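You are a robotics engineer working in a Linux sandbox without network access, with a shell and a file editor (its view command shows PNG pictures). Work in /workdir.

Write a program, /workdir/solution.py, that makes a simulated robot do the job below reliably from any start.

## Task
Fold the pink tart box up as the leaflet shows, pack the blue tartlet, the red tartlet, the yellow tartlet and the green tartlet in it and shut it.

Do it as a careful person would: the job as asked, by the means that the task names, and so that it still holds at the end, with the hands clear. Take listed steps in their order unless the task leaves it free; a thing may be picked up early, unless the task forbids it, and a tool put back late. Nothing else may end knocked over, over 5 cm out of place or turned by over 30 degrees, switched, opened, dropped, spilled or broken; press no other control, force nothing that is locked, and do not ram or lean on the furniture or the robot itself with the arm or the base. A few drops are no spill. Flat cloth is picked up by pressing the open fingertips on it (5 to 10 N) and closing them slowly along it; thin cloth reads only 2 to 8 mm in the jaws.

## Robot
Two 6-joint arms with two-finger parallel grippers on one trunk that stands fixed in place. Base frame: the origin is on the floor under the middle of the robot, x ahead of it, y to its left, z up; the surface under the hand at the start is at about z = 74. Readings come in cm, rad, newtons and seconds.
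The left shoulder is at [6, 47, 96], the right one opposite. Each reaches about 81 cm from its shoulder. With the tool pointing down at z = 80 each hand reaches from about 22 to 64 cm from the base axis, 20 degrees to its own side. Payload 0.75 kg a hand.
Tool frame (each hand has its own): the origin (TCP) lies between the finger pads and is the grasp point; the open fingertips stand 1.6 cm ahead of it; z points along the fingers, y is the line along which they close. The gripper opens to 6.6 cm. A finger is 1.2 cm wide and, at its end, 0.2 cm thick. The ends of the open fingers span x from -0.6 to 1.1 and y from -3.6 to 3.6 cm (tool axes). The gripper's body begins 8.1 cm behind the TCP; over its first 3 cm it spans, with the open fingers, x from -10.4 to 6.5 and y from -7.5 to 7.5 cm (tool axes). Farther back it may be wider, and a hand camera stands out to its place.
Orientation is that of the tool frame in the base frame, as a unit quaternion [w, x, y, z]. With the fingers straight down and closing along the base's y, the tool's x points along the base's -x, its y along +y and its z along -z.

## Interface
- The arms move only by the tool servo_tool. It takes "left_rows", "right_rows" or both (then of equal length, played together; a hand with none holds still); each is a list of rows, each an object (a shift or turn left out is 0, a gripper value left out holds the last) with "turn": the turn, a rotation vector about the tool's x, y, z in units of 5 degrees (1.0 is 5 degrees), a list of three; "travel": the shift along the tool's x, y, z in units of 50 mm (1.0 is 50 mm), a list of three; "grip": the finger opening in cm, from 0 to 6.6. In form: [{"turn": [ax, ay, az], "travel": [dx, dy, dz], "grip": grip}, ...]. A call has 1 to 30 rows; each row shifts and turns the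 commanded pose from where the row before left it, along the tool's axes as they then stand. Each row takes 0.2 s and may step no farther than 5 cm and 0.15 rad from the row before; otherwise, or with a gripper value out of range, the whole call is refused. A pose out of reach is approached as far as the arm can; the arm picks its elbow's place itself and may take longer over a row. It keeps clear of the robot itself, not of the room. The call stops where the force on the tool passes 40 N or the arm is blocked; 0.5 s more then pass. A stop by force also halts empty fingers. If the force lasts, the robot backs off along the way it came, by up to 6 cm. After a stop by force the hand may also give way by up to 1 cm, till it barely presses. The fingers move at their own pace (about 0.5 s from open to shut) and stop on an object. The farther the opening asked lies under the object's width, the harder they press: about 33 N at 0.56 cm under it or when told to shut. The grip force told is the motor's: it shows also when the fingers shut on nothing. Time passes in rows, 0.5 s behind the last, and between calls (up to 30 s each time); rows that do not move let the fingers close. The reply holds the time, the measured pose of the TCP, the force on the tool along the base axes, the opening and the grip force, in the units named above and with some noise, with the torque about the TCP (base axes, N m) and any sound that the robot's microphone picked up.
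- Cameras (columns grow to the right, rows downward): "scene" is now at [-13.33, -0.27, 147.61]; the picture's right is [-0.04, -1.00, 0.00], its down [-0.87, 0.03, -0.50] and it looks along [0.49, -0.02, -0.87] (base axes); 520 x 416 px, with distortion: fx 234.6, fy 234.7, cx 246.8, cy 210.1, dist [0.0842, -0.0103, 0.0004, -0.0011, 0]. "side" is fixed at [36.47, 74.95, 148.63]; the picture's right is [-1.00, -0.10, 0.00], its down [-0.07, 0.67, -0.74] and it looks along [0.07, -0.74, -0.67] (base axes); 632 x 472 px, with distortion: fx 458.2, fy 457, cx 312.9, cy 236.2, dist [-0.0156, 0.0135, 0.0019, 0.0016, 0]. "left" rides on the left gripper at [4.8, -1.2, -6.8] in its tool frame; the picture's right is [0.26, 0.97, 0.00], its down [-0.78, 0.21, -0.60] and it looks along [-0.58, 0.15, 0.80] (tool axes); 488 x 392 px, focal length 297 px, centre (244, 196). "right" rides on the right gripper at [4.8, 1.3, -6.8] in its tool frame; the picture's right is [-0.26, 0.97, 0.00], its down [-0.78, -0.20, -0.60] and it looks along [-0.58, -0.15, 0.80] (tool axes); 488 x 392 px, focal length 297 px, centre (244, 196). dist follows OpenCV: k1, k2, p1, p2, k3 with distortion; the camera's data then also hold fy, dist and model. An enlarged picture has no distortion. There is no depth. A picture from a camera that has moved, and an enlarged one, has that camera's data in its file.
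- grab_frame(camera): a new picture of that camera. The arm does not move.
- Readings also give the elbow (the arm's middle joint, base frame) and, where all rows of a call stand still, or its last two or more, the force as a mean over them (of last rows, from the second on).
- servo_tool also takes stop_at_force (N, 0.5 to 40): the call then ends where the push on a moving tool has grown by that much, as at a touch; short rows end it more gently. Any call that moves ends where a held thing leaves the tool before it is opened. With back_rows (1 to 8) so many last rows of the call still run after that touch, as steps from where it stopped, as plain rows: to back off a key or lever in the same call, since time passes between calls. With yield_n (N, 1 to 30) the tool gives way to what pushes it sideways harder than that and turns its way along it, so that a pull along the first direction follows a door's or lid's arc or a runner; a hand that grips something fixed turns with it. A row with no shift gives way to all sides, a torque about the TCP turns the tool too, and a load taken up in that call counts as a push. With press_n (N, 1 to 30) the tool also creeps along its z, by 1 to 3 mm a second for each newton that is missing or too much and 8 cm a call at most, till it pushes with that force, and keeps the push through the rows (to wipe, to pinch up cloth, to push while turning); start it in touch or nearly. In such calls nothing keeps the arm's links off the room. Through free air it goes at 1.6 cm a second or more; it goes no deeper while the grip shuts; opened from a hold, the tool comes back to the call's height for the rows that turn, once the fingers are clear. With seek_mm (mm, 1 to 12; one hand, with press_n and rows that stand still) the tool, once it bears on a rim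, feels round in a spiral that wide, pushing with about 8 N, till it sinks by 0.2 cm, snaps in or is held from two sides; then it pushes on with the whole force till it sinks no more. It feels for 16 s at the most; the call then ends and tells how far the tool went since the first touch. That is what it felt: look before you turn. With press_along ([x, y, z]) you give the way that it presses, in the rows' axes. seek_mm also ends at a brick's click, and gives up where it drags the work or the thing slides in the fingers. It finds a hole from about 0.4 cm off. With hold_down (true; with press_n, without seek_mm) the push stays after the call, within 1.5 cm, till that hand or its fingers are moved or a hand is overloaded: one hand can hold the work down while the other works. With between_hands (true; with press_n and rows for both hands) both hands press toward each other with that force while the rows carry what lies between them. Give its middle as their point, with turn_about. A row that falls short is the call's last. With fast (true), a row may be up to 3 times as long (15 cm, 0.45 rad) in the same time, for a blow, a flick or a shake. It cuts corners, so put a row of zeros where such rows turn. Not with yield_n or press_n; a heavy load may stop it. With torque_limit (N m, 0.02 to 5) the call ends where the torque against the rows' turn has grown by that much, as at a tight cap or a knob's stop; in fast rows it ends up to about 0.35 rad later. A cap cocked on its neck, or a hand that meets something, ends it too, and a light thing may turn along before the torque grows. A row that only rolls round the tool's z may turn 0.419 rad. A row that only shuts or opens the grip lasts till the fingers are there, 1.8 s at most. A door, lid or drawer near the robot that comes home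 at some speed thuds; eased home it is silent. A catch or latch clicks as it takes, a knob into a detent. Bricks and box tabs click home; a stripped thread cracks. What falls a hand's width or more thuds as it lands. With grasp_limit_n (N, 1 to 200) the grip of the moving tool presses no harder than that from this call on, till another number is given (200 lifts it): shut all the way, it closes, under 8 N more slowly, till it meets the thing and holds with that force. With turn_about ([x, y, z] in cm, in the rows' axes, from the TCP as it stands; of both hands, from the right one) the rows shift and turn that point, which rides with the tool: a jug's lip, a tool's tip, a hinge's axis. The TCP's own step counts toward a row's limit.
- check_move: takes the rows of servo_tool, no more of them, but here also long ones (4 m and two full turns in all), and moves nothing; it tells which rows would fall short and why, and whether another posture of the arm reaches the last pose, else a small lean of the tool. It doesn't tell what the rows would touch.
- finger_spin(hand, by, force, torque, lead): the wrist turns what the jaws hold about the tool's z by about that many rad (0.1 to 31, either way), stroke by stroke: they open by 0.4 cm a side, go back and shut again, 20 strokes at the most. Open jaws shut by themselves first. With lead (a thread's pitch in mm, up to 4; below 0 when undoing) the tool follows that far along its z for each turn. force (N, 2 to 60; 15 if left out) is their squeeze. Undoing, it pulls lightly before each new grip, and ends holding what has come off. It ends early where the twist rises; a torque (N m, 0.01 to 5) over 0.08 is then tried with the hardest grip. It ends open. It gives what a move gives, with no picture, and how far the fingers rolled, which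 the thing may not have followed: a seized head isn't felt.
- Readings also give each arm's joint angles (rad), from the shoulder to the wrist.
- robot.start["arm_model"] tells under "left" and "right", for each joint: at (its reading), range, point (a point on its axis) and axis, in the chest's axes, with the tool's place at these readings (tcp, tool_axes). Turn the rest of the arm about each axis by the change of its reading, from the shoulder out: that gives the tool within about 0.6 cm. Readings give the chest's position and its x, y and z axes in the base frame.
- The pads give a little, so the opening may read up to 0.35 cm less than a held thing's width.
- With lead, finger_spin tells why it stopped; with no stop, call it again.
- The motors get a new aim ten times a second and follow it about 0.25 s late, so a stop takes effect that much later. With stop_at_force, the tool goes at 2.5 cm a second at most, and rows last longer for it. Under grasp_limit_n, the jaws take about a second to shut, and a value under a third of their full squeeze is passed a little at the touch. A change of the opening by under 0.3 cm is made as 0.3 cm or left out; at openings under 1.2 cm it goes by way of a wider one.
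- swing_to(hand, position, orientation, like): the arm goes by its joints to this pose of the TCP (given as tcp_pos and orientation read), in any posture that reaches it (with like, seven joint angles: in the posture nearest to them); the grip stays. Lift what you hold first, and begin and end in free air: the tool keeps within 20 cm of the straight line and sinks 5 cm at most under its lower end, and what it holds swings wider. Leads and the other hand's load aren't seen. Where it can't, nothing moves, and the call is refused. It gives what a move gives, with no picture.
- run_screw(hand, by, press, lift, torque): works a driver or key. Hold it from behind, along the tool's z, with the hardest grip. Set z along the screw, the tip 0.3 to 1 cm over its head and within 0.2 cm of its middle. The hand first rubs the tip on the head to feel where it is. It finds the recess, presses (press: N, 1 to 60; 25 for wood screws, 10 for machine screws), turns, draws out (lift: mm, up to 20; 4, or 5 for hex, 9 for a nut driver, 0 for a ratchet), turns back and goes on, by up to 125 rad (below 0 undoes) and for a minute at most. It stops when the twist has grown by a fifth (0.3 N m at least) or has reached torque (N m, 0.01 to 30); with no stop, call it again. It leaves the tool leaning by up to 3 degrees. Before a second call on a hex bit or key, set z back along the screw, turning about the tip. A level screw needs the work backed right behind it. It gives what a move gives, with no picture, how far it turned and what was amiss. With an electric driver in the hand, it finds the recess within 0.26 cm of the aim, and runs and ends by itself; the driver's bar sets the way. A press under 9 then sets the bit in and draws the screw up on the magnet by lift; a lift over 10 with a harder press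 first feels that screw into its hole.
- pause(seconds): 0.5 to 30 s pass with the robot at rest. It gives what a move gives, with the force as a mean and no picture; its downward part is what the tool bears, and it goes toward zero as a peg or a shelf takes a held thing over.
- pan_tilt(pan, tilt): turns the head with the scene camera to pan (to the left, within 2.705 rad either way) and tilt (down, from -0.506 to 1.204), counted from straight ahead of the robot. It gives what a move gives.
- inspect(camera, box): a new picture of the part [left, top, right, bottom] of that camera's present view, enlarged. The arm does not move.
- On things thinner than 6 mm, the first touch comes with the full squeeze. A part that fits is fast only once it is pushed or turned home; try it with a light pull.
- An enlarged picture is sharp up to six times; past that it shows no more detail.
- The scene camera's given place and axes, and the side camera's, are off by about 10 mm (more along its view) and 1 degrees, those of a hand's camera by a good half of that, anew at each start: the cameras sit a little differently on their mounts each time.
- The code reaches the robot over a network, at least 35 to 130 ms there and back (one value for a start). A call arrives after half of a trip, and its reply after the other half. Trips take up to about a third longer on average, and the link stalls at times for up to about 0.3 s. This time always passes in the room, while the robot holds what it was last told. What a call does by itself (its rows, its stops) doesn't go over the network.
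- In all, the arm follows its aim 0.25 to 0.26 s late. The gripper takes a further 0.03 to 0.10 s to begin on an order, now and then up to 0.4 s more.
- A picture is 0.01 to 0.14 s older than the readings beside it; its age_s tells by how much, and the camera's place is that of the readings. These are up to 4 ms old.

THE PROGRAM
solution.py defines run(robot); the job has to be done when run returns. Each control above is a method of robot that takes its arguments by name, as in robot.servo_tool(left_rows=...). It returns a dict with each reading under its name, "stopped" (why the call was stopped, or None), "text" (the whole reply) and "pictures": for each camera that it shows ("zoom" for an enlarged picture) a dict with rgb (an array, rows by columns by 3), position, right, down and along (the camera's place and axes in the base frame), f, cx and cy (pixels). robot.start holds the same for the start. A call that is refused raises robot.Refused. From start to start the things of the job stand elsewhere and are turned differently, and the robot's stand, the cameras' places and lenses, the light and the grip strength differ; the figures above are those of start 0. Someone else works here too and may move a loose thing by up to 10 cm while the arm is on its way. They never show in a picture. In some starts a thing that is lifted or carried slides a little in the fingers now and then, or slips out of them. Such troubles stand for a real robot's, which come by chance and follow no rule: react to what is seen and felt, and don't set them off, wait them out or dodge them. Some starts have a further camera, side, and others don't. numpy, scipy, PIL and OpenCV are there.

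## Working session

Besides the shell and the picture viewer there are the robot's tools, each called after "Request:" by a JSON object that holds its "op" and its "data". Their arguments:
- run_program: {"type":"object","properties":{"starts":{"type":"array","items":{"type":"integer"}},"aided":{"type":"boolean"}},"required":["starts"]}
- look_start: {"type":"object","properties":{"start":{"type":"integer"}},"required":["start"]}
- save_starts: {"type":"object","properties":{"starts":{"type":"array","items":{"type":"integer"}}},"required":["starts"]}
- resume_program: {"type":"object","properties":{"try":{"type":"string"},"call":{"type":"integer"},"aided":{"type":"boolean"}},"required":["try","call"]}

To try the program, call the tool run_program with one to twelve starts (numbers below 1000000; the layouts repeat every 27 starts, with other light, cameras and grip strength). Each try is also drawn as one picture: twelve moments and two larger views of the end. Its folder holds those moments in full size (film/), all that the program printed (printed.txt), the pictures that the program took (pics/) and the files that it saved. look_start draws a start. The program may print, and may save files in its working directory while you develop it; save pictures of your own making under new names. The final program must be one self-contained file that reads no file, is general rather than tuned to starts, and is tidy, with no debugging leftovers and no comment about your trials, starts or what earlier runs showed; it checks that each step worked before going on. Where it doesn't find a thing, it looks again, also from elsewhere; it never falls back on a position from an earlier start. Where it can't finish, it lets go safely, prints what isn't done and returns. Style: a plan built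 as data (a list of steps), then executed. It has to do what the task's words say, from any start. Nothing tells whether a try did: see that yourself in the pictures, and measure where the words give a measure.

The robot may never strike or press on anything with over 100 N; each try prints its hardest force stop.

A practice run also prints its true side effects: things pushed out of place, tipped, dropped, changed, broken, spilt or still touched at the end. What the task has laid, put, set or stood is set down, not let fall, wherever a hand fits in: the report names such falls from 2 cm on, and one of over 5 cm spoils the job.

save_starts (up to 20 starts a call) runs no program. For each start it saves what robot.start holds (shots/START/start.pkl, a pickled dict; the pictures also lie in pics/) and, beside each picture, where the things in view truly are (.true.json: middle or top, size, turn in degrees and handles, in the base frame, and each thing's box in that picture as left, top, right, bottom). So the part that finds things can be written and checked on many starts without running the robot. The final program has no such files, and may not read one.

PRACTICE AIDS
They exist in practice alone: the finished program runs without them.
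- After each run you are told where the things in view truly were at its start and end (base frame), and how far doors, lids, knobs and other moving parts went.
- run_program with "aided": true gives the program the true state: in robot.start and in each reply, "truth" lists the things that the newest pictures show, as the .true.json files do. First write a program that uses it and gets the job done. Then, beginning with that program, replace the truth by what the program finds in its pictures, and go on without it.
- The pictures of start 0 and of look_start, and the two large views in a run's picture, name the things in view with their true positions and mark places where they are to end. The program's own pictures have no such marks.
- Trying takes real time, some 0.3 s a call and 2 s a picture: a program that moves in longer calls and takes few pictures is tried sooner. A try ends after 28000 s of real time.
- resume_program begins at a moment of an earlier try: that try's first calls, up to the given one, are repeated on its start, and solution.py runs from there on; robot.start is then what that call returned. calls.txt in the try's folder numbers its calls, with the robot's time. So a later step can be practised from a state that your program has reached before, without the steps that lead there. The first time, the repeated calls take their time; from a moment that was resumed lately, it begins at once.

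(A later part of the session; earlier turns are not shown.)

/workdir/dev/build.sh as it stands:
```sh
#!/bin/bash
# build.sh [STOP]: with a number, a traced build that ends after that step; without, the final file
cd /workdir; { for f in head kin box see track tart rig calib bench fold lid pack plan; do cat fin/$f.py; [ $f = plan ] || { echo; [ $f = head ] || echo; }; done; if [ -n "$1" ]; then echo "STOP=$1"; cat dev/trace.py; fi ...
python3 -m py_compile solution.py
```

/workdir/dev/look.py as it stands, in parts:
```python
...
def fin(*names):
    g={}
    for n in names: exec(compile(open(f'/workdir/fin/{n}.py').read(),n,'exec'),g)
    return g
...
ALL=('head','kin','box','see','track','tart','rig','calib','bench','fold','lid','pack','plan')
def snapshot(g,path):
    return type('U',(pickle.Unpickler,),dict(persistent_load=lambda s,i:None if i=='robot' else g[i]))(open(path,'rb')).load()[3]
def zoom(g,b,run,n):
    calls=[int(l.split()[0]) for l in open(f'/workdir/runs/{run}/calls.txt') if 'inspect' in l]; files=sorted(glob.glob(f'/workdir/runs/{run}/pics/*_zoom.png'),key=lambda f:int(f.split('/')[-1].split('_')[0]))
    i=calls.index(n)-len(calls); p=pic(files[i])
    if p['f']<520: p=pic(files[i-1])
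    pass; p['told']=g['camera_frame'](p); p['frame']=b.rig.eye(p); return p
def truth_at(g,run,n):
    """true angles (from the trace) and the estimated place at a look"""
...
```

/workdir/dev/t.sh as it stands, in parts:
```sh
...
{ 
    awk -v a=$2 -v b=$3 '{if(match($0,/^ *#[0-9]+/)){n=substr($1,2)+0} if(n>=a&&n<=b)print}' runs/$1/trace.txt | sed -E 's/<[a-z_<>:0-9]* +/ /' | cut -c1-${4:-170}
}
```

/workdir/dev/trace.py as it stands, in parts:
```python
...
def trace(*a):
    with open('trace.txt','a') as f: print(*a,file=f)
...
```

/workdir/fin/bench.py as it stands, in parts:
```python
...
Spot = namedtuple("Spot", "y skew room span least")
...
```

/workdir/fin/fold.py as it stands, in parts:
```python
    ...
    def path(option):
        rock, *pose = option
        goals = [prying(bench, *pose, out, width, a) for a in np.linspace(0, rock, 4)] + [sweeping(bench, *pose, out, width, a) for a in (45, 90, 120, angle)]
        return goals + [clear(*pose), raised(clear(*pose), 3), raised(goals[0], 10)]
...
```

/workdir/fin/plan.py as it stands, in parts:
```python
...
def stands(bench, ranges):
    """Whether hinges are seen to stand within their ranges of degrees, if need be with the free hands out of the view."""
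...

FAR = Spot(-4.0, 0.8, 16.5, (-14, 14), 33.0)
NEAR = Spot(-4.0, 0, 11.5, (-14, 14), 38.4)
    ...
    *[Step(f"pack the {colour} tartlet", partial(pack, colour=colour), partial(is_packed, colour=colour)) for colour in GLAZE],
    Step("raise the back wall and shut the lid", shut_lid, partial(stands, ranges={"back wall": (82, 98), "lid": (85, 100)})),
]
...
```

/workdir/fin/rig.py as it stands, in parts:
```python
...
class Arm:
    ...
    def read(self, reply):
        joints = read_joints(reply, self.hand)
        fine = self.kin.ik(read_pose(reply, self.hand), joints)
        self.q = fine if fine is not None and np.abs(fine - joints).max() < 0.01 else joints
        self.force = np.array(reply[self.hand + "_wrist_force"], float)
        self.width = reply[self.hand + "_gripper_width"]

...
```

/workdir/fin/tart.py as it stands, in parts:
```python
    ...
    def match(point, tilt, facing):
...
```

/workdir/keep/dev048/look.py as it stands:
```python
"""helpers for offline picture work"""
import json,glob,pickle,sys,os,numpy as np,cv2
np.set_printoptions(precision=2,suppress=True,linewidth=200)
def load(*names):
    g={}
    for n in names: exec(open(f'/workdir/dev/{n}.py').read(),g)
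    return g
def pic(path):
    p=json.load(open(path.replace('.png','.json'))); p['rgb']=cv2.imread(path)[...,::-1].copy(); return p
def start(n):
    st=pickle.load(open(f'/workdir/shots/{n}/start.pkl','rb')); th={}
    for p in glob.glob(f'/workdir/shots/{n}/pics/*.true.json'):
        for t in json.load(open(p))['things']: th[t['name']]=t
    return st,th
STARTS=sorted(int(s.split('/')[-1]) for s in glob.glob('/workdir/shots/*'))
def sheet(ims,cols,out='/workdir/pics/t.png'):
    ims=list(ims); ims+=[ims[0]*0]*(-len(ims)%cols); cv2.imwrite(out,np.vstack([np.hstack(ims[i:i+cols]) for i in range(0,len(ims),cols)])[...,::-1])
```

```bash
cd /workdir; awk '{if(match($0,/^ *#[0-9]+/)){n=substr($1,2)+0} if(n>=425)print}' /tmp/sim25_0/trace.txt | sed -E 's/<[a-z_<>:0-9]* +/ /; s/(blu|red|yel|gre)=[-0-9.,]+ ?//g' | cut -c1-210
```

```text
#425 stand_lid:1385 L -0.0,4.9,17.3 e-0.0,0.0,-0.1 g-0.00 P1 F1 | bw=81 lid=31 flap=58 | Rfp-wt:8 Rfm-wt:5 box-green:1 Lfp-lid:1
#426 stand_lid:1386 | lid=30 | Lfp-lid:1 Rfp-wt:8 Rfm-wt:5
#427 stand_lid:1387 L -0.4,4.8,11.4 e-0.4,-0.5,0.3 g0.01 P1 F2 | bw=87 lid=37 | Lfm-lid:2 Rfp-wt:8 Rfm-wt:5
#428 stand_lid:1388 L -0.4,7.5,8.1 e-0.4,-0.5,0.4 g6.61 P2 F2 | lid=36 | Lfm-lid:3 Rfp-wt:8 Rfm-wt:5
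#429 stand_lid:1389 L -0.4,5.8,7.2 e-0.4,-0.3,0.3 g6.19 P2 F4 | fs=92 bw=92 lid=50 fw=94 box=39.8,-3.0,2 | Lfm-lid:12 Rfp-wt:8 Rfm-wt:6 rlw-rs:22 bw-ls:1 bw-rs:1 Lfp-bw:2
#430 stand_lid:1390 |  | Lfp-bw:2 Lfm-lid:2 Rfp-wt:7 Rfm-wt:5 bw-ls:1 bw-rs:1
#432 lay_lid:1404 R 0.0,-8.4,13.7 e0.0,-0.0,0.0 g5.00 P0 F0 | wt=90 flap=61 | Lfp-bw:1 Lfm-lid:2 Rfp-wt:7 Rfm-wt:5 bw-ls:1 bw-rs:1
#433 lay_lid:1405 L -0.3,5.8,7.0 e-0.3,-0.2,0.2 g6.06 P4 F5 R 0.1,-6.3,10.1 e0.1,-0.1,0.0 g5.00 P2 F3 | lid=54 flap=109 box=39.9,-3.0,2 | Lfp-bw:3 Lfm-lid:2 Rfp-lf:3 Rfm-lf:1 box-red:1 bw-ls:1 bw-rs:1
#434 lay_lid:1406 L -0.3,5.5,6.4 e-0.3,-0.2,0.2 g5.88 P5 F7 R 0.1,-6.9,6.4 e0.1,-0.1,0.1 g5.00 P2 F4 | lid=69 flap=110 | Lfp-bw:5 Lfm-lid:7 Rfp-lf:3 Rfm-lf:3 bw-ls:1 bw-rs:1 Rfm-wt:2
#435 lay_lid:1407 L -0.2,5.4,6.5 e-0.2,-0.2,0.6 g5.75 P5 F10 R -0.0,-12.3,7.8 e-0.0,0.0,0.0 g5.00 P0 F0 | ffe=88 frw=89 lid=70 flap=98 fw=93 box=39.9,-3.1,2 | Lfm-lid:12 Rfm-wt:6 Rfm-lf:4 bw-ls:2 bw-rs:2 rlw-rs
#436 lay_lid:1409 L -0.1,5.6,7.1 e-0.1,-0.1,1.7 g5.80 P9 F23 | | Lfm-lid:23 bw-ls:3 bw-rs:3 iw-rfe:1 lf-wt:2 iw-lf:7
#437 lay_lid:1410 |  | Lfm-lid:28 bw-ls:3 bw-rs:3 iw-rfe:1 lf-wt:3 iw-lf:9
#438 lay_lid:1411 L 0.1,5.6,7.0 e0.1,-0.4,1.6 g6.23 P0 F11 | box=40.0,-3.3,2 | Lfm-lid:24 bw-ls:3 bw-rs:3 iw-rfe:1 lf-wt:4 iw-lf:8
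#439 rise:930 L 0.1,6.1,22.5 e0.1,0.1,0.1 g6.25 P0 F0 R -0.0,-12.3,23.3 e-0.0,0.0,0.0 g5.00 P0 F0 | fs=93 ffe=90 frw=90 bw=51 lid=39 flap=63 box=40.0,-3.5,2 | Lfm-lid:2 box-green:8 iw-rfe:1 lf-wt:2 iw-lf:1
#440 travel:944 R -8.9,-38.4,22.4 e-0.0,0.0,-0.0 g5.00 P0 F0 |  | 
#441 travel:944 L -6.0,44.9,22.5 e-0.0,-0.1,0.1 g6.25 P0 F0 |  | 
#442 lay_lid:1413 |  | 
   again ns=91 nfe=88 nbe=88 fs=93 ffe=90 fbe=91 frw=90 wt=90 iw=90 bw=51 lid=39 flap=63 nw=96 fw=93
#448 travel:944 R -0.0,-6.2,11.1 e-0.0,0.0,-0.0 g5.00 P0 F0 |  | 
#449 hover:971 R 0.0,-6.2,9.1 e0.0,0.0,0.0 g5.00 P0 F0 |  | 
#451 steady:1345 R -0.0,-6.2,7.1 e-0.0,0.0,-0.0 g5.00 P0 F0 |  | 
#452 plant:976 R -0.0,-6.2,6.1 e-0.0,0.1,0.0 g5.00 P13 F13 | frw=91 wt=91 | Rfp-wt:7 Rfm-wt:6
   choose None [ 1.9  2.8  8.3 15.2  8.6  3.1 25.9 10.5]
#454 travel:944 L 0.0,24.9,19.9 e0.0,0.0,0.0 g0.00 P0 F0 |  | Rfp-wt:7 Rfm-wt:6
#455 hover:971 L 0.0,24.9,7.4 e0.0,-0.0,0.0 g-0.00 P0 F0 |  | Rfp-wt:7 Rfm-wt:6
#456 stand_lid:1383 L 0.0,16.9,7.4 e0.0,-0.0,-0.0 g-0.00 P0 F0 | frw=90 | Rfp-wt:7 Rfm-wt:6
#457 stand_lid:1385 L 0.8,5.0,11.0 e0.8,0.7,0.5 g-0.01 P2 F9 | fbe=90 wt=90 bw=76 lid=47 fw=94 box=40.6,-4.9,-1 | Rfp-wt:16 Rfm-wt:6 blue-box:1 Lfm-lid:10 rlw-rs:35 rs-wt:1 iw-rs:1
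#458 stand_lid:1386 | bw=78 lid=45 | Lfm-lid:8 Rfp-wt:9 Rfm-wt:3 rlw-rs:27
#459 stand_lid:1387 L 0.8,4.6,10.9 e0.8,0.3,0.4 g0.01 P2 F3 | bw=79 | Lfm-lid:3 Rfp-wt:8 Rfm-wt:3 rlw-rs:10
#460 stand_lid:1388 L 0.3,7.4,7.8 e0.3,-0.1,0.3 g6.61 P2 F3 |  | Lfm-lid:5 Rfp-wt:9 Rfm-wt:2 rlw-rs:22
#461 stand_lid:1389 L 0.7,6.5,7.9 e0.7,0.3,1.0 g6.17 P2 F11 | fbe=89 bw=81 box=40.8,-5.4,-3 | Lfm-lid:17 Rfp-wt:13 Rfm-wt:5 blue-box:1 box-green:1 rlw-rs:50
#462 stand_lid:1390 | nbe=91 fs=92 bw=80 lid=51 nw=99 | Lfm-lid:10 Rfp-wt:9 rlw-rs:25 Rfm-wt:1 lbe-llw:12 rbe-rlw:5
#464 lay_lid:1404 R -0.0,-8.4,13.4 e-0.0,0.0,-0.0 g5.00 P0 F0 | nbe=89 bw=81 nw=97 | Lfm-lid:4 Rfp-wt:9 Rfm-wt:1 lbe-llw:6 rbe-rlw:3
#465 lay_lid:1405 L -0.3,5.7,7.1 e-0.3,-0.3,0.3 g6.03 P4 F6 R 0.1,-6.4,9.7 e0.1,-0.2,-0.3 g5.00 P2 F3 | nbe=88 fbe=90 bw=92 lid=49 flap=102 nw=96 box=41.0,-6.1,-2 | Lfm-lid:6 box-red:1 box-yellow:1 box-green:1 
#466 lay_lid:1406 L -0.3,5.4,6.8 e-0.3,-0.3,0.6 g5.83 P5 F9 R 0.1,-7.0,6.2 e0.1,-0.2,-0.0 g5.00 P2 F4 | frw=91 lid=62 flap=105 | Lfm-lid:9 Rfp-lf:3 Rfm-lf:1 bw-ls:1 bw-rs:1 rlw-rs:1 Rfp-wt:2
#467 lay_lid:1407 L -0.3,5.2,6.0 e-0.3,-0.4,0.1 g5.78 P5 F4 R -0.0,-12.3,7.8 e-0.0,0.0,0.0 g5.00 P0 F0 | frw=90 bw=90 lid=77 flap=63 fw=93 box=41.1,-6.2,-3 | Lfm-lid:15 Rfp-lf:5 Rfm-lf:2 bw-ls:2 bw-rs:2 Rfp-wt:
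#468 lay_lid:1409 L -0.3,5.1,5.8 e-0.3,-0.6,0.5 g5.87 P9 F10 | bw=92 lid=83 flap=51 | Lfm-lid:10 fw-lf:2 bw-ls:1 bw-rs:1
#469 lay_lid:1410 | lid=84 flap=50 | Lfm-lid:10 bw-ls:1 bw-rs:1 fw-lf:2
#470 lay_lid:1411 L -0.2,5.4,6.1 e-0.2,-0.6,0.7 g6.25 P0 F3 | lid=80 flap=63 | Lfm-lid:11 bw-ls:2 bw-rs:2 fw-lf:3
#471 rise:930 L 0.1,6.0,22.4 e0.1,0.1,-0.0 g6.25 P0 F0 R -0.0,-12.3,23.3 e-0.0,0.0,0.0 g5.00 P0 F0 | fs=93 bw=52 lid=48 | Lfm-lid:2 bw-ls:1 bw-rs:1 lbe-llw:1
#472 travel:944 R -6.8,-36.7,22.4 e-0.0,0.0,-0.0 g5.00 P0 F0 |  | 
#473 travel:944 L -10.7,46.6,22.5 e0.0,-0.1,0.1 g6.25 P0 F0 |  | 
#474 lay_lid:1413 |  | green-rbe:1
   again ns=91 nfe=88 nbe=88 fs=93 ffe=90 fbe=90 frw=90 wt=90 iw=90 bw=52 lid=48 flap=63 nw=96 fw=93
#480 travel:944 R -0.0,-6.2,11.1 e-0.0,0.0,-0.0 g5.00 P0 F0 |  | green-rbe:1
#481 hover:971 R 0.0,-6.2,9.1 e0.0,0.0,0.0 g5.00 P0 F0 |  | green-rbe:1
#483 steady:1345 R -0.0,-6.2,7.1 e-0.0,0.0,-0.0 g5.00 P0 F0 | | 
#484 plant:976 R -0.0,-6.2,6.1 e-0.0,0.1,0.1 g5.00 P13 F13 | frw=91 wt=91 | Rfp-wt:6 Rfm-wt:6
   choose None [ 2.3  2.3  9.1 16.3  8.6  3.1 28.2  7. ]
#486 travel:944 L -0.0,23.9,19.9 e-0.0,-0.0,0.0 g0.00 P0 F0 | frw=90 | Rfp-wt:6 Rfm-wt:6
#487 hover:971 L 0.0,23.9,8.1 e0.0,-0.0,0.0 g-0.00 P0 F0 |  | Rfp-wt:6 Rfm-wt:6
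#488 stand_lid:1383 L -0.0,15.9,8.1 e-0.0,-0.0,-0.0 g-0.00 P0 F0 |  | Rfp-wt:6 Rfm-wt:6
#489 stand_lid:1385 L 0.6,4.2,10.6 e0.6,0.6,0.7 g0.00 P2 F9 | ns=93 nfe=90 nbe=94 fbe=94 wt=90 bw=79 lid=52 nw=102 fw=98 box=41.6,-7.3,-6 | Rfp-wt:15 Rfm-wt:16 blue-box:1 box-red:1 box-green:1 Lfm-lid:11 rbe-rl
#490 stand_lid:1386 | ns=92 nfe=88 nbe=90 fs=92 fbe=92 bw=82 nw=97 fw=94 | Lfm-lid:8 Rfp-wt:8 Rfm-wt:3 lbe-llw:10 rlw-rs:1 rbe-rlw:23
#491 stand_lid:1387 L 0.2,3.5,10.0 e0.2,-0.1,0.1 g-0.00 P2 F1 | ns=91 nbe=88 fbe=90 bw=83 lid=54 nw=96 | Lfp-lid:3 Lfm-lid:3 Rfp-wt:7 Rfm-wt:3 lbe-llw:6 rbe-rlw:10
#492 stand_lid:1388 L -0.5,6.7,7.3 e-0.5,-0.5,0.2 g6.61 P2 F1 | fbe=89 | Rfp-wt:7 Rfm-wt:3 rbe-rlw:3 Lfm-lid:2
#493 stand_lid:1389 L -0.5,5.8,6.8 e-0.5,-0.4,-0.1 g6.17 P2 F1 | fbe=90 bw=85 lid=60 fw=93 | Lfm-lid:1 Rfp-wt:8 Rfm-wt:3 rbe-rlw:3
#494 stand_lid:1390 | fw=94 | Lfm-lid:1 Rfp-wt:8 Rfm-wt:3 rbe-rlw:1
#496 lay_lid:1404 R -0.0,-8.4,13.4 e-0.0,0.0,-0.0 g5.00 P0 F0 |  | Lfm-lid:1 Rfp-wt:8 Rfm-wt:2 rbe-rlw:1
#497 lay_lid:1405 L -0.6,5.8,6.5 e-0.6,-0.2,-0.3 g6.06 P4 F4 R 0.3,-6.4,10.1 e0.3,-0.3,0.1 g5.00 P2 F5 | fbe=89 bw=86 lid=66 flap=106 box=41.9,-7.9,-6 | Lfm-lid:1 box-green:1 rbe-rlw:2 Lfp-bw:3 Rfm-lf:4 Rfp-lf:
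#498 lay_lid:1406 L -0.6,5.4,5.9 e-0.6,-0.3,-0.3 g5.83 P5 F4 R 0.3,-7.2,6.3 e0.3,-0.3,0.1 g5.00 P2 F5 | bw=87 lid=79 flap=109 fw=93 | Lfp-bw:3 Lfm-lid:3 Rfp-lf:4 Rfm-lf:4 rbe-rlw:3 Rfm-wt:1
#499 lay_lid:1407 L -0.6,5.3,5.8 e-0.6,-0.3,-0.1 g5.76 P5 F5 R -0.0,-12.3,7.8 e-0.0,0.0,0.0 g5.00 P0 F0 | fbe=91 bw=88 lid=83 flap=93 | Lfp-bw:2 Lfm-lid:9 Rfp-lf:3 Rfm-wt:6 Rfm-lf:4 rbe-rlw:2 iw-rfe:3 Rfp-wt:2 
#500 lay_lid:1409 L -0.6,5.4,5.2 e-0.6,-0.4,-0.2 g5.86 P9 F8 | nbe=89 ffe=88 fbe=92 lid=94 flap=83 | Lfm-lid:8 blue-box:1 iw-rfe:1 rbe-rlw:1 iw-lf:2 rlw-rs:1 lbe-lid:14 lid-rbe:5 box-lf:1
#501 lay_lid:1410 | nbe=87 fbe=91 bw=89 | Lfm-lid:8 box-lf:2 lbe-lid:11 lid-rbe:4 iw-lf:1
#502 lay_lid:1411 L -0.1,5.8,5.5 e-0.1,-0.2,0.2 g6.25 P0 F0 | nbe=88 ffe=89 fbe=90 bw=88 lid=90 flap=88 | Lfm-lid:7 box-lf:1 lbe-lid:5 rlw-rs:1 lid-rbe:2 iw-lf:2 rbe-rlw:2
#503 rise:930 L -0.1,5.8,22.6 e-0.1,-0.1,0.1 g6.25 P0 F0 R -0.0,-12.3,23.3 e-0.0,0.0,0.0 g5.00 P0 F0 |  | iw-lf:1
#504 travel:944 R -6.0,-35.2,22.4 e-0.0,0.0,-0.0 g5.00 P0 F0 |  | iw-lf:1
#505 travel:944 L -14.0,47.8,22.5 e0.0,-0.1,0.1 g6.25 P0 F0 |  | iw-lf:1
#506 lay_lid:1413 |  | iw-lf:1
20 #404 t1015 l and shut the lid x3 bw=88(88) lid=90(90) flap=88(88) fw=93(93) nw=96(96) 41.9,-7.9,-6 
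```

```bash
cd /workdir; grep -l "^20 #563" runs/055_*/log.txt; d=$(dirname $(grep -l "^20 #563" runs/055_*/log.txt)); grep "lay_lid\|stand_lid" $d/trace.txt | cut -c1-120
```

```text
runs/055_start11/log.txt
#585 travel:900<hover:922<stand_lid:131  R -0.0,34.6,19.8 e-0.0,0.1,-0.4 g0.00 P0 F8 | iw=89 
#586 hover:923<stand_lid:1310<shut_lid:  R -0.5,34.4,2.3 e-0.5,-0.1,-0.2 g0.00 P0 F5 | wt=92 
#587 stand_lid:1311<shut_lid:1353<actio  R -0.5,26.4,2.1 e-0.5,-0.1,-0.4 g0.00 P0 F6 | red=36.1,-0.5,75.7 
#589 stand_lid:1313<shut_lid:1353<actio  R -0.1,4.9,16.7 e-0.1,0.1,-0.7 g0.00 P1 F8 | lid=38 fs=90 gre=36.5,5.7,75.7 
#590 stand_lid:1314<shut_lid:1353<actio  | iw=88 lid=37 box=39.6,3.7,179 yel=43.0,5.2,75.7 gre=36.5,5.8,75.7 
#591 stand_lid:1315<shut_lid:1353<actio  R -0.1,5.2,10.7 e-0.1,-0.1,-0.5 g0.00 P1 F3 | lid=32 bw=90 yel=43.0,5.3,75.7 
#592 stand_lid:1316<shut_lid:1353<actio  R -0.5,7.8,7.3 e-0.5,-0.2,-0.4 g6.60 P2 F3 | wt=93 lid=31 red=36.1,-0.4,75.7 
#593 stand_lid:1317<shut_lid:1353<actio  R -0.2,6.3,6.4 e-0.2,0.2,-0.6 g6.26 P2 F18 | bw=91 lid=58 
#594 stand_lid:1318<shut_lid:1353<actio  | nbe=93 
#597 lay_lid:1332<shut_lid:1355<action:  L -0.1,-8.3,13.9 e-0.1,0.0,0.1 g4.93 P0 F3 | flap=47 bw=90 lid=60 nbe=94 wt=92 
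#598 lay_lid:1333<shut_lid:1355<action:  L -0.6,-6.0,9.8 e-0.6,0.1,-0.2 g4.93 P2 F10 R -0.4,5.9,6.1 e-0.4,-0.2,-0.6 g6.0
#599 lay_lid:1334<shut_lid:1355<action:  L -0.9,-6.3,6.4 e-0.9,0.5,0.1 g4.93 P2 F7 R -0.5,5.3,5.8 e-0.5,-0.4,-0.4 g5.98 
#600 lay_lid:1335<shut_lid:1355<action:  L -0.3,-12.1,7.7 e-0.3,0.2,-0.0 g4.93 P0 F9 R -0.6,5.6,5.0 e-0.6,-0.0,-0.9 g5.7
#601 lay_lid:1337<shut_lid:1355<action:  R -0.5,5.5,5.3 e-0.5,-0.3,-0.0 g5.70 P9 F21 | bw=90 nbe=91 lid=92 fbe=91 flap=8
#602 lay_lid:1338<shut_lid:1355<action:  | box=39.8,4.5,178 blu=42.9,0.3,75.7 red=36.2,0.5,75.7 yel=43.2,6.2,75.7 gre=36
#603 lay_lid:1339<shut_lid:1355<action:  R -0.2,5.6,5.3 e-0.2,-0.4,-0.1 g6.34 P0 F7 | box=40.0,4.7,178 blu=43.0,0.4,75.7
#604 rise:886<park:908<lay_lid:1340<shu  L -0.3,-12.3,23.1 e-0.3,-0.1,-0.2 g4.93 P0 F5 R 0.4,5.8,21.4 e0.4,-0.1,-1.0 g6.
#605 travel:900<park:910<lay_lid:1340<s  L -7.9,-37.5,22.4 e-0.3,0.3,-0.0 g4.93 P0 F7 |  
#606 travel:900<park:910<lay_lid:1340<s  R -6.3,45.5,22.6 e0.1,-0.1,0.2 g6.34 P0 F7 |  
#607 lay_lid:1341<shut_lid:1355<action:  |  
```

```bash
cd /workdir; python3 - <<'EOF'
p='fin/plan.py'; s=open(p).read()
s=s.replace('''FAR = Spot(''','''def is_shut(bench):
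    return stands(bench, {"back wall": (82, 98), "lid": (85, 100)}) and stands(bench, {"flap": (72, 125)})


FAR = Spot(''',1)
s=s.replace('''shut_lid, partial(stands, ranges={"back wall": (82, 98), "lid": (85, 100)})),''','''shut_lid, is_shut),''')
open(p,'w').write(s)
EOF
echo "b.expect({'back wall':90,'lid':55}); b.let_go()" > dev/hook; echo /workdir/runs/055_start11/s20.npy > dev/resume; dev/build.sh 99
```

```text
(no output)
```

Request:
{"op": "resume_program", "data": {"try": "055_start11", "call": 597, "aided": true}}

```text
start 11: the program ran to its end; ended at 1286 s after 82 calls; force stops 1, the hardest at 40 N; side effects: none; picture: runs/057_start11/film.png
truly, at the start (base frame, cm): pink tart box middle [47.2, 17.1, 74.1], turned 161.0 degrees; blue tartlet middle [29.3, 31.7, 75.4], turned -124.0 degrees; pink tart box inside top [47.2, 17.0, 74.3], turned 161.0 degrees; red tartlet middle [44.9, 44.8, 75.4], turned -9.0 degrees; yellow tartlet middle [58.2, -16.6, 75.4], turned 174.0 degrees; green tartlet middle [51.4, -36.4, 75.4], turned 173.0 degrees; pink tart box lid middle [40.3, -3.2, 74.1], turned to 0.0 degrees (shut 90.0, open 0.0); pink tart box right lid wing middle [30.8, -0.3, 74.1], turned to 0.0 degrees (shut 90.0, open 0.0); pink tart box lid flap middle [37.0, -12.7, 74.1], turned to 0.0 degrees (shut 90.0, open 0.0); pink tart box left lid wing middle [49.5, -6.7, 74.1], turned to 0.0 degrees (shut 90.0, open 0.0); pink tart box back wall middle [43.7, 6.7, 74.1], turned to -0.0 degrees (shut 90.0, open 0.0); pink tart box right back ear middle [33.3, 10.5, 74.1], turned to 0.0 degrees (shut 90.0, open 0.0); pink tart box right front ear middle [40.3, 30.9, 74.1], turned to -0.0 degrees (shut 90.0,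 open 0.0); pink tart box right side middle [36.8, 20.7, 74.1], turned to -0.0 degrees (shut 90.0, open 0.0); pink tart box left back ear middle [54.2, 3.4, 74.1], turned to 0.0 degrees (shut 90.0, open 0.0); pink tart box front wall middle [50.8, 27.6, 74.1], turned to -0.0 degrees (shut 90.0, open 0.0)
truly, at the end (base frame, cm): pink tart box middle [40.1, 4.6, 74.1], turned 180.0 degrees; blue tartlet middle [43.2, 0.3, 75.7], turned 156.0 degrees; pink tart box inside top [40.1, 4.5, 74.3], turned 180.0 degrees; red tartlet middle [36.6, 0.4, 75.7], turned 179.0 degrees; yellow tartlet middle [43.4, 6.3, 75.7], turned 159.0 degrees; green tartlet middle [36.9, 6.7, 75.7], turned -90.0 degrees; pink tart box wall top middle [40.1, 12.5, 79.8], turned to 93.6 degrees (shut 90.0, open 0.0); pink tart box right front ear middle [34.9, 12.5, 77.0], turned to 89.6 degrees (shut 90.0, open 0.0); pink tart box front wall middle [40.1, 12.8, 77.0], turned to 89.5 degrees (shut 90.0, open 0.0); pink tart box inner wall middle [40.1, 12.1, 77.0], turned to 85.7 degrees (shut 90.0, open 0.0); pink tart box lid flap middle [40.1, 11.7, 76.8], turned to 85.4 degrees (shut 90.0, open 0.0); pink tart box left front ear middle [45.4, 12.4, 77.0], turned to 89.6 degrees (shut 90.0, open 0.0); pink tart box right side middle [31.9, 4.7, 77.0], turned to 89.8 degrees (shut 90.0, open 0.0); pink tart box lid middle [40.1, 3.9, 79.5], turned to 94.4 degrees (shut 90.0, open 0.0); pink tart box right lid wing middle [32.4, 4.2, 77.3], turned to 90.0 degrees (shut 90.0, open 0.0); pink tart box right back ear middle [34.8, -3.2, 77.0], turned to 89.5 degrees (shut 90.0, open 0.0)
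truly, parts that move: pink tart box lid turns from 90 (shut) to 0 (open) degrees: 0 at the start, -0.4 to 94.4 on the way, 94.4 at the end; pink tart box right lid wing turns from 90 (shut) to 0 (open) degrees: 0 at the start, 0 to 158.4 on the way, 90 at the end; pink tart box lid flap turns from 90 (shut) to 0 (open) degrees: 0 at the start, 0 to 129.3 on the way, 85.4 at the end; pink tart box left lid wing turns from 90 (shut) to 0 (open) degrees: 0 at the start, 0 to 172 on the way, 95.2 at the end; pink tart box back wall turns from 90 (shut) to 0 (open) degrees: -0 at the start, -0.1 to 90.7 on the way, 87.9 at the end; pink tart box right back ear turns from 90 (shut) to 0 (open) degrees: 0 at the start, -48.9 to 157 on the way, 89.5 at the end; pink tart box right front ear turns from 90 (shut) to 0 (open) degrees: -0 at the start, -48.9 to 153.6 on the way, 89.6 at the end; pink tart box right side turns from 90 (shut) to 0 (open) degrees: -0 at the start, -0 to 152.2 on the way, 89.8 at the end
```

```bash
cd /workdir; cat runs/057_start11/log.txt | cut -c1-300; sed -E 's/<[a-z_<>:0-9]* +/ /; s/(blu|red|yel|gre)=[-0-9.,]+ ?//g' runs/057_start11/trace.txt | cut -c1-190
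```

```text
resumed /workdir/runs/055_start11/s20.npy 1.375
   #601 servo_tool ['stopped in row 11 (right hand): the force on the tool passed its limit at 40 N (the readings are from after the stop); the commanded pose is now the measured one']
   FAILED a move was cut short: stopped in row 11 (right hand): the force on the tool passed its limit at 40 N (the readings are from after the stop); the commanded pose is now the measured one @ lay_lid:1406<shut_lid:1427<action:
   again frw=89 wt=82 iw=97 bw=52 lid=45 flap=47 fs=92 ns=90 ffe=95 fbe=93 nfe=93 nbe=93 fw=99 nw=90
20 #578 t1282 l and shut the lid x2 bw=88(88) lid=93(94) flap=88(85) fw=98(95) nw=92(90) 39.7,4.7,180 
resumed /workdir/runs/055_start11/s20.npy 1.375
#564 open_by:959 L -0.0,-8.6,13.6 e7.4,29.4,-8.8 g6.60 P0 F4 R -0.1,6.1,6.3 e6.0,-39.4,-16.2 g6.58 P0 F6 | flap=48 bw=90 nbe=93 lid=59 fbe=94 wt=92 nw=90 fw=96 frw=90 iw=87 box=39.6,4.0,179 
#565 ease_off:962 L -0.0,-9.1,13.4 e7.4,28.8,-9.8 g6.60 P0 F5 R -0.1,6.5,5.8 e6.0,-39.0,-17.3 g6.60 P0 F3 | lid=63 
#566 open_by:959 L -0.0,-9.2,13.3 e7.4,28.8,-9.8 g6.60 P0 F4 R -0.1,6.5,5.8 e6.0,-38.9,-17.3 g6.60 P0 F1 |  
#571 rise:930 L -0.6,-9.5,22.0 e-0.5,-0.3,-1.2 g6.60 P0 F5 R 0.2,6.9,22.2 e0.3,0.3,-0.6 g6.58 P0 F4 | flap=53 lid=39 nfe=90 bw=56 ffe=90 box=39.6,4.2,179 
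#572 travel:944 L -8.0,-37.8,21.9 e-0.7,0.2,-0.5 g6.60 P0 F7 | fs=90 ns=90 
#573 travel:944 R -6.4,45.9,22.2 e-0.4,0.5,-0.2 g6.58 P0 F6 | lid=35 iw=88 
#576 look 39.2,4.3,179.6 v173/3 err -0.35,0.07,0.6 bw=48 lid=35 WRONG wt=83(92) iw=96(88) ffe=95(90) 3.8s
#577 look 39.2,4.3,179.6 v215/6 err -0.36,0.06,0.6 bw=47 lid=35 WRONG wt=83(92) iw=96(88) ffe=95(90) 5.0s
#579 look 39.3,4.3,179.6 v216/3 err -0.34,0.08,0.6  WRONG wt=83(92) iw=96(88) ffe=95(90) 0.3s
#580 travel:944 L -0.6,-6.7,10.1 e-0.6,-0.5,-1.0 g5.10 P0 F7 | bw=48 
#581 hover:971 L -0.5,-6.6,8.2 e-0.5,-0.4,-0.9 g5.10 P0 F4 |  
#582 look 39.3,4.3,179.6 v209/1 err -0.34,0.08,0.6  WRONG wt=82(92) iw=96(88) ffe=95(90) 0.3s
#583 steady:1345 L -0.5,-6.5,6.5 e-0.5,-0.2,-0.6 g5.12 P0 F9 |  
#584 settle:717 L -0.0,-6.2,6.9 e-0.0,0.0,-0.2 g5.10 P0 F4 |  
#585 settle:717 L -0.1,-6.2,7.1 e-0.1,0.1,-0.0 g5.10 P0 F3 |  
#586 plant:976 L 0.1,-6.1,6.3 e0.1,0.2,0.2 g5.16 P13 F29 | wt=93 iw=87 
#587 look 39.3,4.3,179.6 v205/2 err -0.34,0.09,0.6  WRONG wt=82(93) iw=96(87) ffe=95(90) 0.3s
   choose None [ 2.   2.7  8.1 14.8  8.6  2.8 25.8 21.2]
#588 travel:944 R -0.3,25.7,19.2 e-0.3,0.1,-0.7 g0.00 P0 F5 | wt=94 iw=86 box=39.7,4.2,179 
#589 hover:971 R -1.0,26.0,5.8 e-1.0,0.4,-0.8 g0.00 P0 F3 | 
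#590 stand_lid:1383 R -0.3,18.0,5.8 e-0.3,0.4,-0.8 g0.00 P0 F7 | bw=47 
#591 stand_lid:1385 R -0.6,4.9,9.4 e-0.6,0.3,-1.4 g0.00 P1 F8 | lid=47 bw=89 
#592 stand_lid:1386 | bw=90 
#593 stand_lid:1387 R -0.5,4.7,9.3 e-0.5,0.1,-1.4 g0.00 P1 F4 | 
#594 stand_lid:1388 R -0.5,7.0,8.4 e-0.5,-0.6,0.9 g6.52 P2 F8 | lid=50 bw=81 nbe=89 fbe=89 
#595 stand_lid:1389 R -0.6,6.7,6.1 e-0.6,0.5,-0.8 g6.19 P2 F23 | bw=91 nbe=93 lid=59 fbe=93 
#596 stand_lid:1390 | wt=95 nbe=97 fbe=97 box=39.8,4.2,180 
#598 look 39.4,4.3,179.8 v101/14 err -0.38,0.10,-0.2 flap=46 WRONG wt=82(95) iw=97(86) flap=46(53) ffe=95(90) 1.2s
#599 lay_lid:1404 L -0.4,-8.9,13.5 e-0.4,-0.5,-0.9 g5.10 P0 F2 | flap=50 bw=90 nbe=93 fbe=94 lid=63 wt=94 iw=85 box=39.7,4.8,-180 
#600 lay_lid:1405 L 0.1,-6.8,9.6 e0.1,-0.7,-0.4 g5.10 P2 F20 R -0.9,6.1,5.6 e-0.9,0.1,-1.2 g6.20 P4 F16 | flap=80 bw=86 nbe=89 lid=77 fbe=89 box=39.8,4.2,180 
   #601 servo_tool ['stopped in row 11 (right hand): the force on the tool passed its limit at 40 N (the readings are from after the stop); the commanded pose is now the measured one']
   FAILED a move was cut short: stopped in row 11 (right hand): the force on the tool passed its limit at 40 N (the readings are from after the stop); the commanded pose is now the measured 
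#601 lay_lid:1406 L 0.2,-7.0,9.4 e0.0,0.0,0.0 g5.11 P0 F2 R -0.6,6.0,6.2 e0.0,0.0,0.0 g5.92 P0 F4 | flap=74 lid=78 box=39.9,4.2,180 
#602 open_by:959 L 0.2,-7.0,9.4 e0.0,-0.0,0.0 g6.60 P0 F6 R -0.7,6.3,5.8 e-0.1,0.2,-0.5 g6.60 P0 F9 | flap=63 bw=87 lid=80 box=39.8,4.2,-180 
#603 ease_off:962 L 0.5,-6.9,10.9 e0.1,-0.1,0.3 g6.60 P0 F6 R -0.3,5.9,8.1 e0.0,0.1,0.5 g6.60 P0 F8 | flap=62 lid=74 bw=86 box=39.8,4.1,-180 
#604 open_by:959 L 0.5,-6.9,10.9 e0.1,-0.1,0.3 g6.60 P0 F6 R -0.3,5.9,8.1 e0.0,0.1,0.5 g6.60 P0 F8 |  
#605 rise:930 L 0.4,-6.8,23.6 e-0.1,0.0,0.6 g6.60 P0 F5 R -0.1,6.0,23.2 e0.2,0.3,0.6 g6.60 P0 F4 | flap=59 lid=46 fw=95 
#606 travel:944 L -8.0,-37.3,22.6 e-0.7,0.1,0.1 g6.60 P0 F7 | bw=50 
#607 travel:944 R -7.6,46.5,22.2 e-0.6,0.5,-0.2 g6.60 P0 F6 |  
#610 look 39.4,4.1,180.5 v146/44 err -0.38,-0.01,0.5 bw=52 lid=45 WRONG wt=82(94) iw=97(85) ffe=95(90) flap=46(59) 3.8s
#611 look 39.4,4.1,180.5 v148/46 err -0.37,-0.01,0.5 bw=52 lid=45 WRONG wt=82(94) iw=97(85) ffe=95(90) flap=47(59) 3.4s
   again frw=89 wt=82 iw=97 bw=52 lid=45 flap=47 fs=92 ns=90 ffe=95 fbe=93 nfe=93 nbe=93 fw=99 nw=90
#612 look 39.4,4.1,180.5 v147/45 err -0.36,-0.00,0.5  WRONG wt=82(94) iw=97(85) ffe=95(90) flap=48(59) fw=99(95) 0.3s
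#613 travel:944 L 0.4,-6.2,11.8 e0.4,0.1,0.7 g5.10 P0 F6 |  
#614 hover:971 L 0.4,-6.1,9.8 e0.4,0.1,0.7 g5.10 P0 F2 |  
#615 look 39.4,4.1,180.5 v137/38 err -0.38,-0.02,0.5  WRONG wt=82(94) iw=97(85) ffe=95(90) fw=100(95) fbe=94(89) 0.3s
#616 steady:1345 L 0.2,-6.0,7.9 e0.2,0.2,0.8 g5.10 P0 F7 |  
#617 settle:717 L -0.3,-6.6,6.7 e-0.3,-0.4,-0.4 g5.10 P0 F4 |  
#618 settle:717 L 0.1,-6.2,7.1 e0.1,0.1,-0.0 g5.10 P0 F6 |  
#619 plant:976 L 0.1,-6.1,6.2 e0.1,0.2,0.1 g5.12 P13 F29 |  
#621 look 39.4,4.1,180.6 v151/13 err -0.38,0.01,0.6  WRONG wt=81(94) iw=97(85) ffe=95(90) fbe=94(89) 0.5s
   choose None [ 2.   2.7  8.5 15.4  8.6  3.1 25.7 20.8]
#622 travel:944 R -0.2,24.4,19.9 e-0.2,0.2,0.0 g0.00 P0 F6 | 
#623 hover:971 R -0.6,24.3,7.8 e-0.6,0.1,-0.2 g0.00 P0 F3 |  
#624 stand_lid:1383 R -0.1,16.3,8.0 e-0.1,0.1,0.1 g0.00 P0 F7 |  
#625 stand_lid:1385 R -0.3,3.9,9.8 e-0.3,0.1,-0.2 g0.00 P2 F8 | lid=58 bw=84 
#626 stand_lid:1386 | 
#627 stand_lid:1387 R -0.3,3.8,9.8 e-0.3,-0.0,-0.3 g0.00 P2 F5 |  
#628 stand_lid:1388 R -0.7,7.3,7.7 e-0.7,0.0,0.5 g6.59 P2 F7 | lid=56 bw=81 flap=58 
#629 stand_lid:1389 R -0.4,6.0,6.9 e-0.4,-0.2,-0.0 g6.31 P2 F8 | bw=90 lid=57 nbe=90 fbe=90 
#630 stand_lid:1390 | lid=56 
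#632 look 39.5,4.1,180.6 v107/3 err -0.33,0.02,0.6 flap=59 WRONG wt=81(94) iw=97(85) ffe=95(90) fbe=94(90) 1.3s
#633 lay_lid:1404 L 0.2,-8.4,13.5 e0.2,-0.0,-0.1 g5.10 P0 F4 | flap=56 lid=57 box=39.8,4.1,-179 
#634 lay_lid:1405 L -0.4,-5.9,9.8 e-0.4,0.3,-0.2 g5.10 P2 F8 R -0.8,5.8,6.5 e-0.8,-0.2,-0.3 g6.07 P4 F9 | flap=120 bw=87 lid=66 box=39.7,4.4,180 
#635 lay_lid:1406 L -0.7,-6.2,6.3 e-0.7,0.7,0.1 g5.10 P2 F7 R -0.8,5.1,6.0 e-0.8,-0.6,-0.2 g5.99 P5 F10 | flap=129 bw=90 lid=76 box=39.7,4.5,180 
#636 lay_lid:1407 L 0.1,-12.0,8.4 e0.1,0.3,0.7 g5.10 P0 F8 R -0.6,5.6,5.2 e-0.6,-0.0,-0.7 g5.71 P5 F6 | bw=88 lid=90 flap=89 iw=86 box=39.9,4.5,179 
#637 lay_lid:1409 R -0.5,5.6,5.3 e-0.5,-0.1,-0.0 g5.70 P9 F19 | bw=90 lid=92 flap=88 
#638 lay_lid:1410 | box=40.0,4.6,180 
#639 lay_lid:1411 R -0.5,6.1,5.3 e-0.5,0.2,-0.1 g6.35 P0 F10 | bw=88 lid=94 flap=85 box=40.1,4.6,180 
#640 rise:930 L -0.2,-12.3,23.8 e-0.2,-0.0,0.5 g5.10 P0 F5 R 0.2,6.2,22.4 e0.2,0.3,-0.0 g6.35 P0 F4 |  
#641 travel:944 L -7.0,-37.5,23.1 e-0.1,0.2,0.7 g5.10 P0 F7 |  
#642 travel:944 R -8.2,45.6,22.2 e-0.6,-0.1,-0.2 g6.35 P0 F6 |  
#643 lay_lid:1413 |  
#644 look 39.7,4.7,180.0 v142/3 err -0.36,0.11,0.0 bw=88 lid=94 WRONG wt=81(94) iw=97(86) ffe=95(90) 4.0s
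#645 look 39.7,4.7,180.0 v142/4 err -0.38,0.12,-0.0 flap=88 WRONG wt=81(94) iw=97(86) ffe=95(90) 1.0s
20 #578 t1282 l and shut the lid x2 bw=88(88) lid=93(94) flap=88(85) fw=98(95) nw=92(90) 39.7,4.7,180 
```

```bash
cd /workdir; python3 - <<'EOF'
import glob,re
for d in sorted(glob.glob('runs/05[25]_*')):
    st={}; out=[]; on=False
    for l in open(d+'/trace.txt'):
        if '|' in l:
            for k,v in re.findall(r'(\w+)=(-?\d+)(?= |$)',l.split('|')[1]): st[k]=int(v)
        if re.match(r'#\d+ lay_lid',l) or re.match(r'#\d+ stand_lid:\d+7<',l):
            e=re.findall(r'([LR]) \S+ e(\S+) g\S+ P\d+ F(\d+)',l)
            out.append('%d/%d/%d '%(st.get('bw',0),st.get('lid',0),st.get('flap',0))+','.join(x[1].split(',')[2]+'F'+x[2] for x in e))
    if out: print(d[5:],' | '.join(out[:6]))
EOF
```

```text
052_start1 90/29/58 -0.3F6 | 90/54/58 -0.2F4 | 90/58/114 -0.2F9,-0.3F9 | 90/72/122 -0.1F11,0.3F8 | 87/86/92 -0.5F10,0.3F9 | 90/92/88 -0.3F17
052_start10 90/33/60 -0.0F4 | 90/58/53 -0.2F3 | 90/63/123 -0.5F12,-0.2F11 | 90/78/130 -0.4F14,-0.0F9 | 88/93/87 -0.9F9,0.7F9 | 90/92/88 -0.0F20
052_start12 90/31/60 0.1F5 | 90/58/54 0.4F4 | 89/65/118 -0.4F8,-0.0F10 | 90/76/119 -0.2F11,0.3F8 | 88/91/88 -0.8F8,0.5F8 | 90/92/88 -0.0F20
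052_start3 90/31/59 0.1F4 | 90/56/58 0.3F2 | 90/61/120 -0.2F9,-0.1F9 | 90/75/124 -0.1F11,0.0F8 | 88/90/90 -0.6F8,0.4F8 | 89/93/87 0.1F18
052_start4 90/30/58 0.4F5 | 90/57/52 0.3F3 | 90/60/122 -0.2F9,0.0F8 | 90/74/128 -0.1F8,0.1F7 | 88/90/90 -0.6F9,0.1F8 | 90/92/88 -0.0F20
052_start5 90/32/60 -0.2F3 | 90/59/54 -0.2F3 | 90/63/116 -0.1F7,-0.3F11 | 90/76/122 0.1F12,-0.2F12 | 88/91/89 0.3F7,-0.7F9 | 90/92/88 0.1F21
052_start8 90/31/57 0.0F4 | 90/57/56 0.1F3 | 90/62/115 -0.3F10,-0.1F7 | 90/76/122 -0.2F12,0.3F5 | 88/91/88 -0.8F9,0.2F8 | 90/92/88 -0.1F18
055_start11 91/58/58 -0.6F18 | 90/60/47 0.1F3 | 89/68/125 -0.2F10,-0.6F11 | 90/78/132 0.1F7,-0.4F12 | 88/94/86 -0.0F9,-0.9F7 | 90/92/88 -0.0F21
055_start13 90/56/59 -0.3F10 | 90/56/55 0.3F4 | 90/61/116 -0.4F9,0.0F8 | 90/76/121 -0.4F9,0.2F6 | 88/90/89 -0.8F9,0.9F8 | 90/92/88 -0.1F21
055_start14 90/58/59 -0.5F10 | 90/59/48 -0.0F3 | 86/71/106 -0.6F13,-0.0F12 | 90/79/126 -0.4F15,-0.0F11 | 88/94/86 -0.9F9,0.7F9 | 90/92/88 0.1F21
055_start15 90/59/57 -0.7F16 | 90/58/47 -0.0F3 | 87/71/117 -0.8F12,-0.2F12 | 90/77/130 -0.4F14,0.2F9 | 88/93/87 -1.0F8,1.2F8 | 90/92/88 -0.0F22
055_start16 90/55/57 -0.1F10 | 90/57/57 0.2F4 | 90/61/114 -0.3F11,0.1F9 | 90/76/124 -0.2F13,0.2F7 | 88/91/89 -0.8F9,0.3F7 | 90/92/88 -0.0F19
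055_start17 90/57/59 -0.3F11 | 90/57/48 0.3F3 | 90/60/121 -0.1F11,-0.0F10 | 90/74/128 -0.1F13,0.2F7 | 88/90/90 -0.7F9,0.5F9 | 90/93/88 -0.1F19
055_start18 90/58/57 -0.5F9 | 90/59/46 0.1F3 | 90/62/120 -0.4F11,-0.2F10 | 90/77/132 -0.4F13,0.0F5 | 88/93/87 -0.9F7,0.4F8 | 90/92/88 -0.0F20
055_start2 90/54/56 -0.0F9 | 90/54/57 0.3F4 | 90/58/121 0.0F9,0.0F10 | 90/72/125 0.1F9,0.1F8 | 88/89/90 -0.6F8,-0.2F9 | 89/93/87 -0.0F17
055_start20 90/55/58 -0.3F11 | 90/56/58 0.3F3 | 90/61/117 -0.3F10,0.2F10 | 90/75/120 -0.2F13,0.3F9 | 88/89/90 -0.7F9,0.2F8 | 90/92/88 -0.1F19
055_start6 90/55/58 -0.3F11 | 90/56/53 -0.0F4 | 90/61/118 -0.3F12,-0.2F9 | 90/75/123 -0.2F14,0.1F7 | 88/91/89 -0.9F10,0.8F7 | 90/92/88 -0.2F20
```

```bash
cd /workdir; cat > /tmp/lidlook.py <<'EOF'
import sys,re; sys.path.insert(0,'dev')
from look import *
g=fin(*ALL)
for d in sorted(glob.glob('runs/05[25]_*')):
    L=open(d+'/trace.txt').read().split('\n'); i=[k for k,l in enumerate(L) if re.match(r'#\d+ lay_lid',l)]
    if not i: continue
    l=L[i[0]-1]; n=int(l.split()[0][1:]); run=d[5:]
    b=snapshot(g,d+'/s20.pkl'); place,ang=truth_at(g,run,n)
    try: p=zoom(g,b,run,n)
    except Exception as e: print(run,e); continue
    box=g['Box'](*place,{**b.box.angle,'back wall':90,'lid':55})
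    for names in (('lid',),('flap',)): box=g['scan_hinges'](p,box,names)
    box,v=g['fit_box'](p,box,{k:3 for k in g['HINGES'] if box.angle[k]},.5,(6,3))
    print(run,[(round(box.angle[k]),round(ang[k])) for k in ('back wall','lid','flap')],round(box.angle['back wall']+box.angle['lid']-ang['back wall']-ang['lid'],1),v.sum(1).round())
EOF
python3 /tmp/lidlook.py
```

```text
052_start1 [(90, 90), (55, 54), (59, 58)] 0.9 [106.   6.]
052_start10 [(91, 90), (58, 58), (61, 60)] 1.1 [104.  12.]
052_start12 [(91, 90), (58, 58), (60, 60)] 0.8 [107.   3.]
052_start3 [(91, 90), (56, 56), (59, 58)] 0.6 [111.   3.]
052_start4 [(91, 90), (57, 57), (59, 58)] 1.1 [110.   2.]
052_start5 [(91, 90), (59, 58), (60, 60)] 1.2 [102.   3.]
052_start8 [(91, 90), (57, 57), (57, 56)] 1.1 [86.  6.]
055_start11 [(91, 91), (58, 58), (58, 58)] 0.1 [106.   4.]
055_start13 [(90, 90), (57, 56), (59, 59)] 1.3 [84. 13.]
055_start14 [(91, 90), (59, 59), (59, 59)] 0.8 [106.   7.]
055_start15 [(91, 90), (59, 59), (58, 57)] 1.0 [108.   5.]
055_start16 [(91, 90), (56, 56), (58, 57)] 0.7 [87. 12.]
055_start17 [(90, 90), (57, 57), (59, 59)] 0.9 [97.  5.]
055_start18 [(91, 90), (58, 59), (58, 57)] 0.2 [107.   3.]
055_start2 [(91, 90), (54, 54), (55, 56)] 0.8 [112.   2.]
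055_start20 [(91, 90), (56, 56), (58, 58)] 0.7 [85. 10.]
055_start6 [(91, 90), (56, 56), (58, 58)] 0.6 [86. 10.]
```

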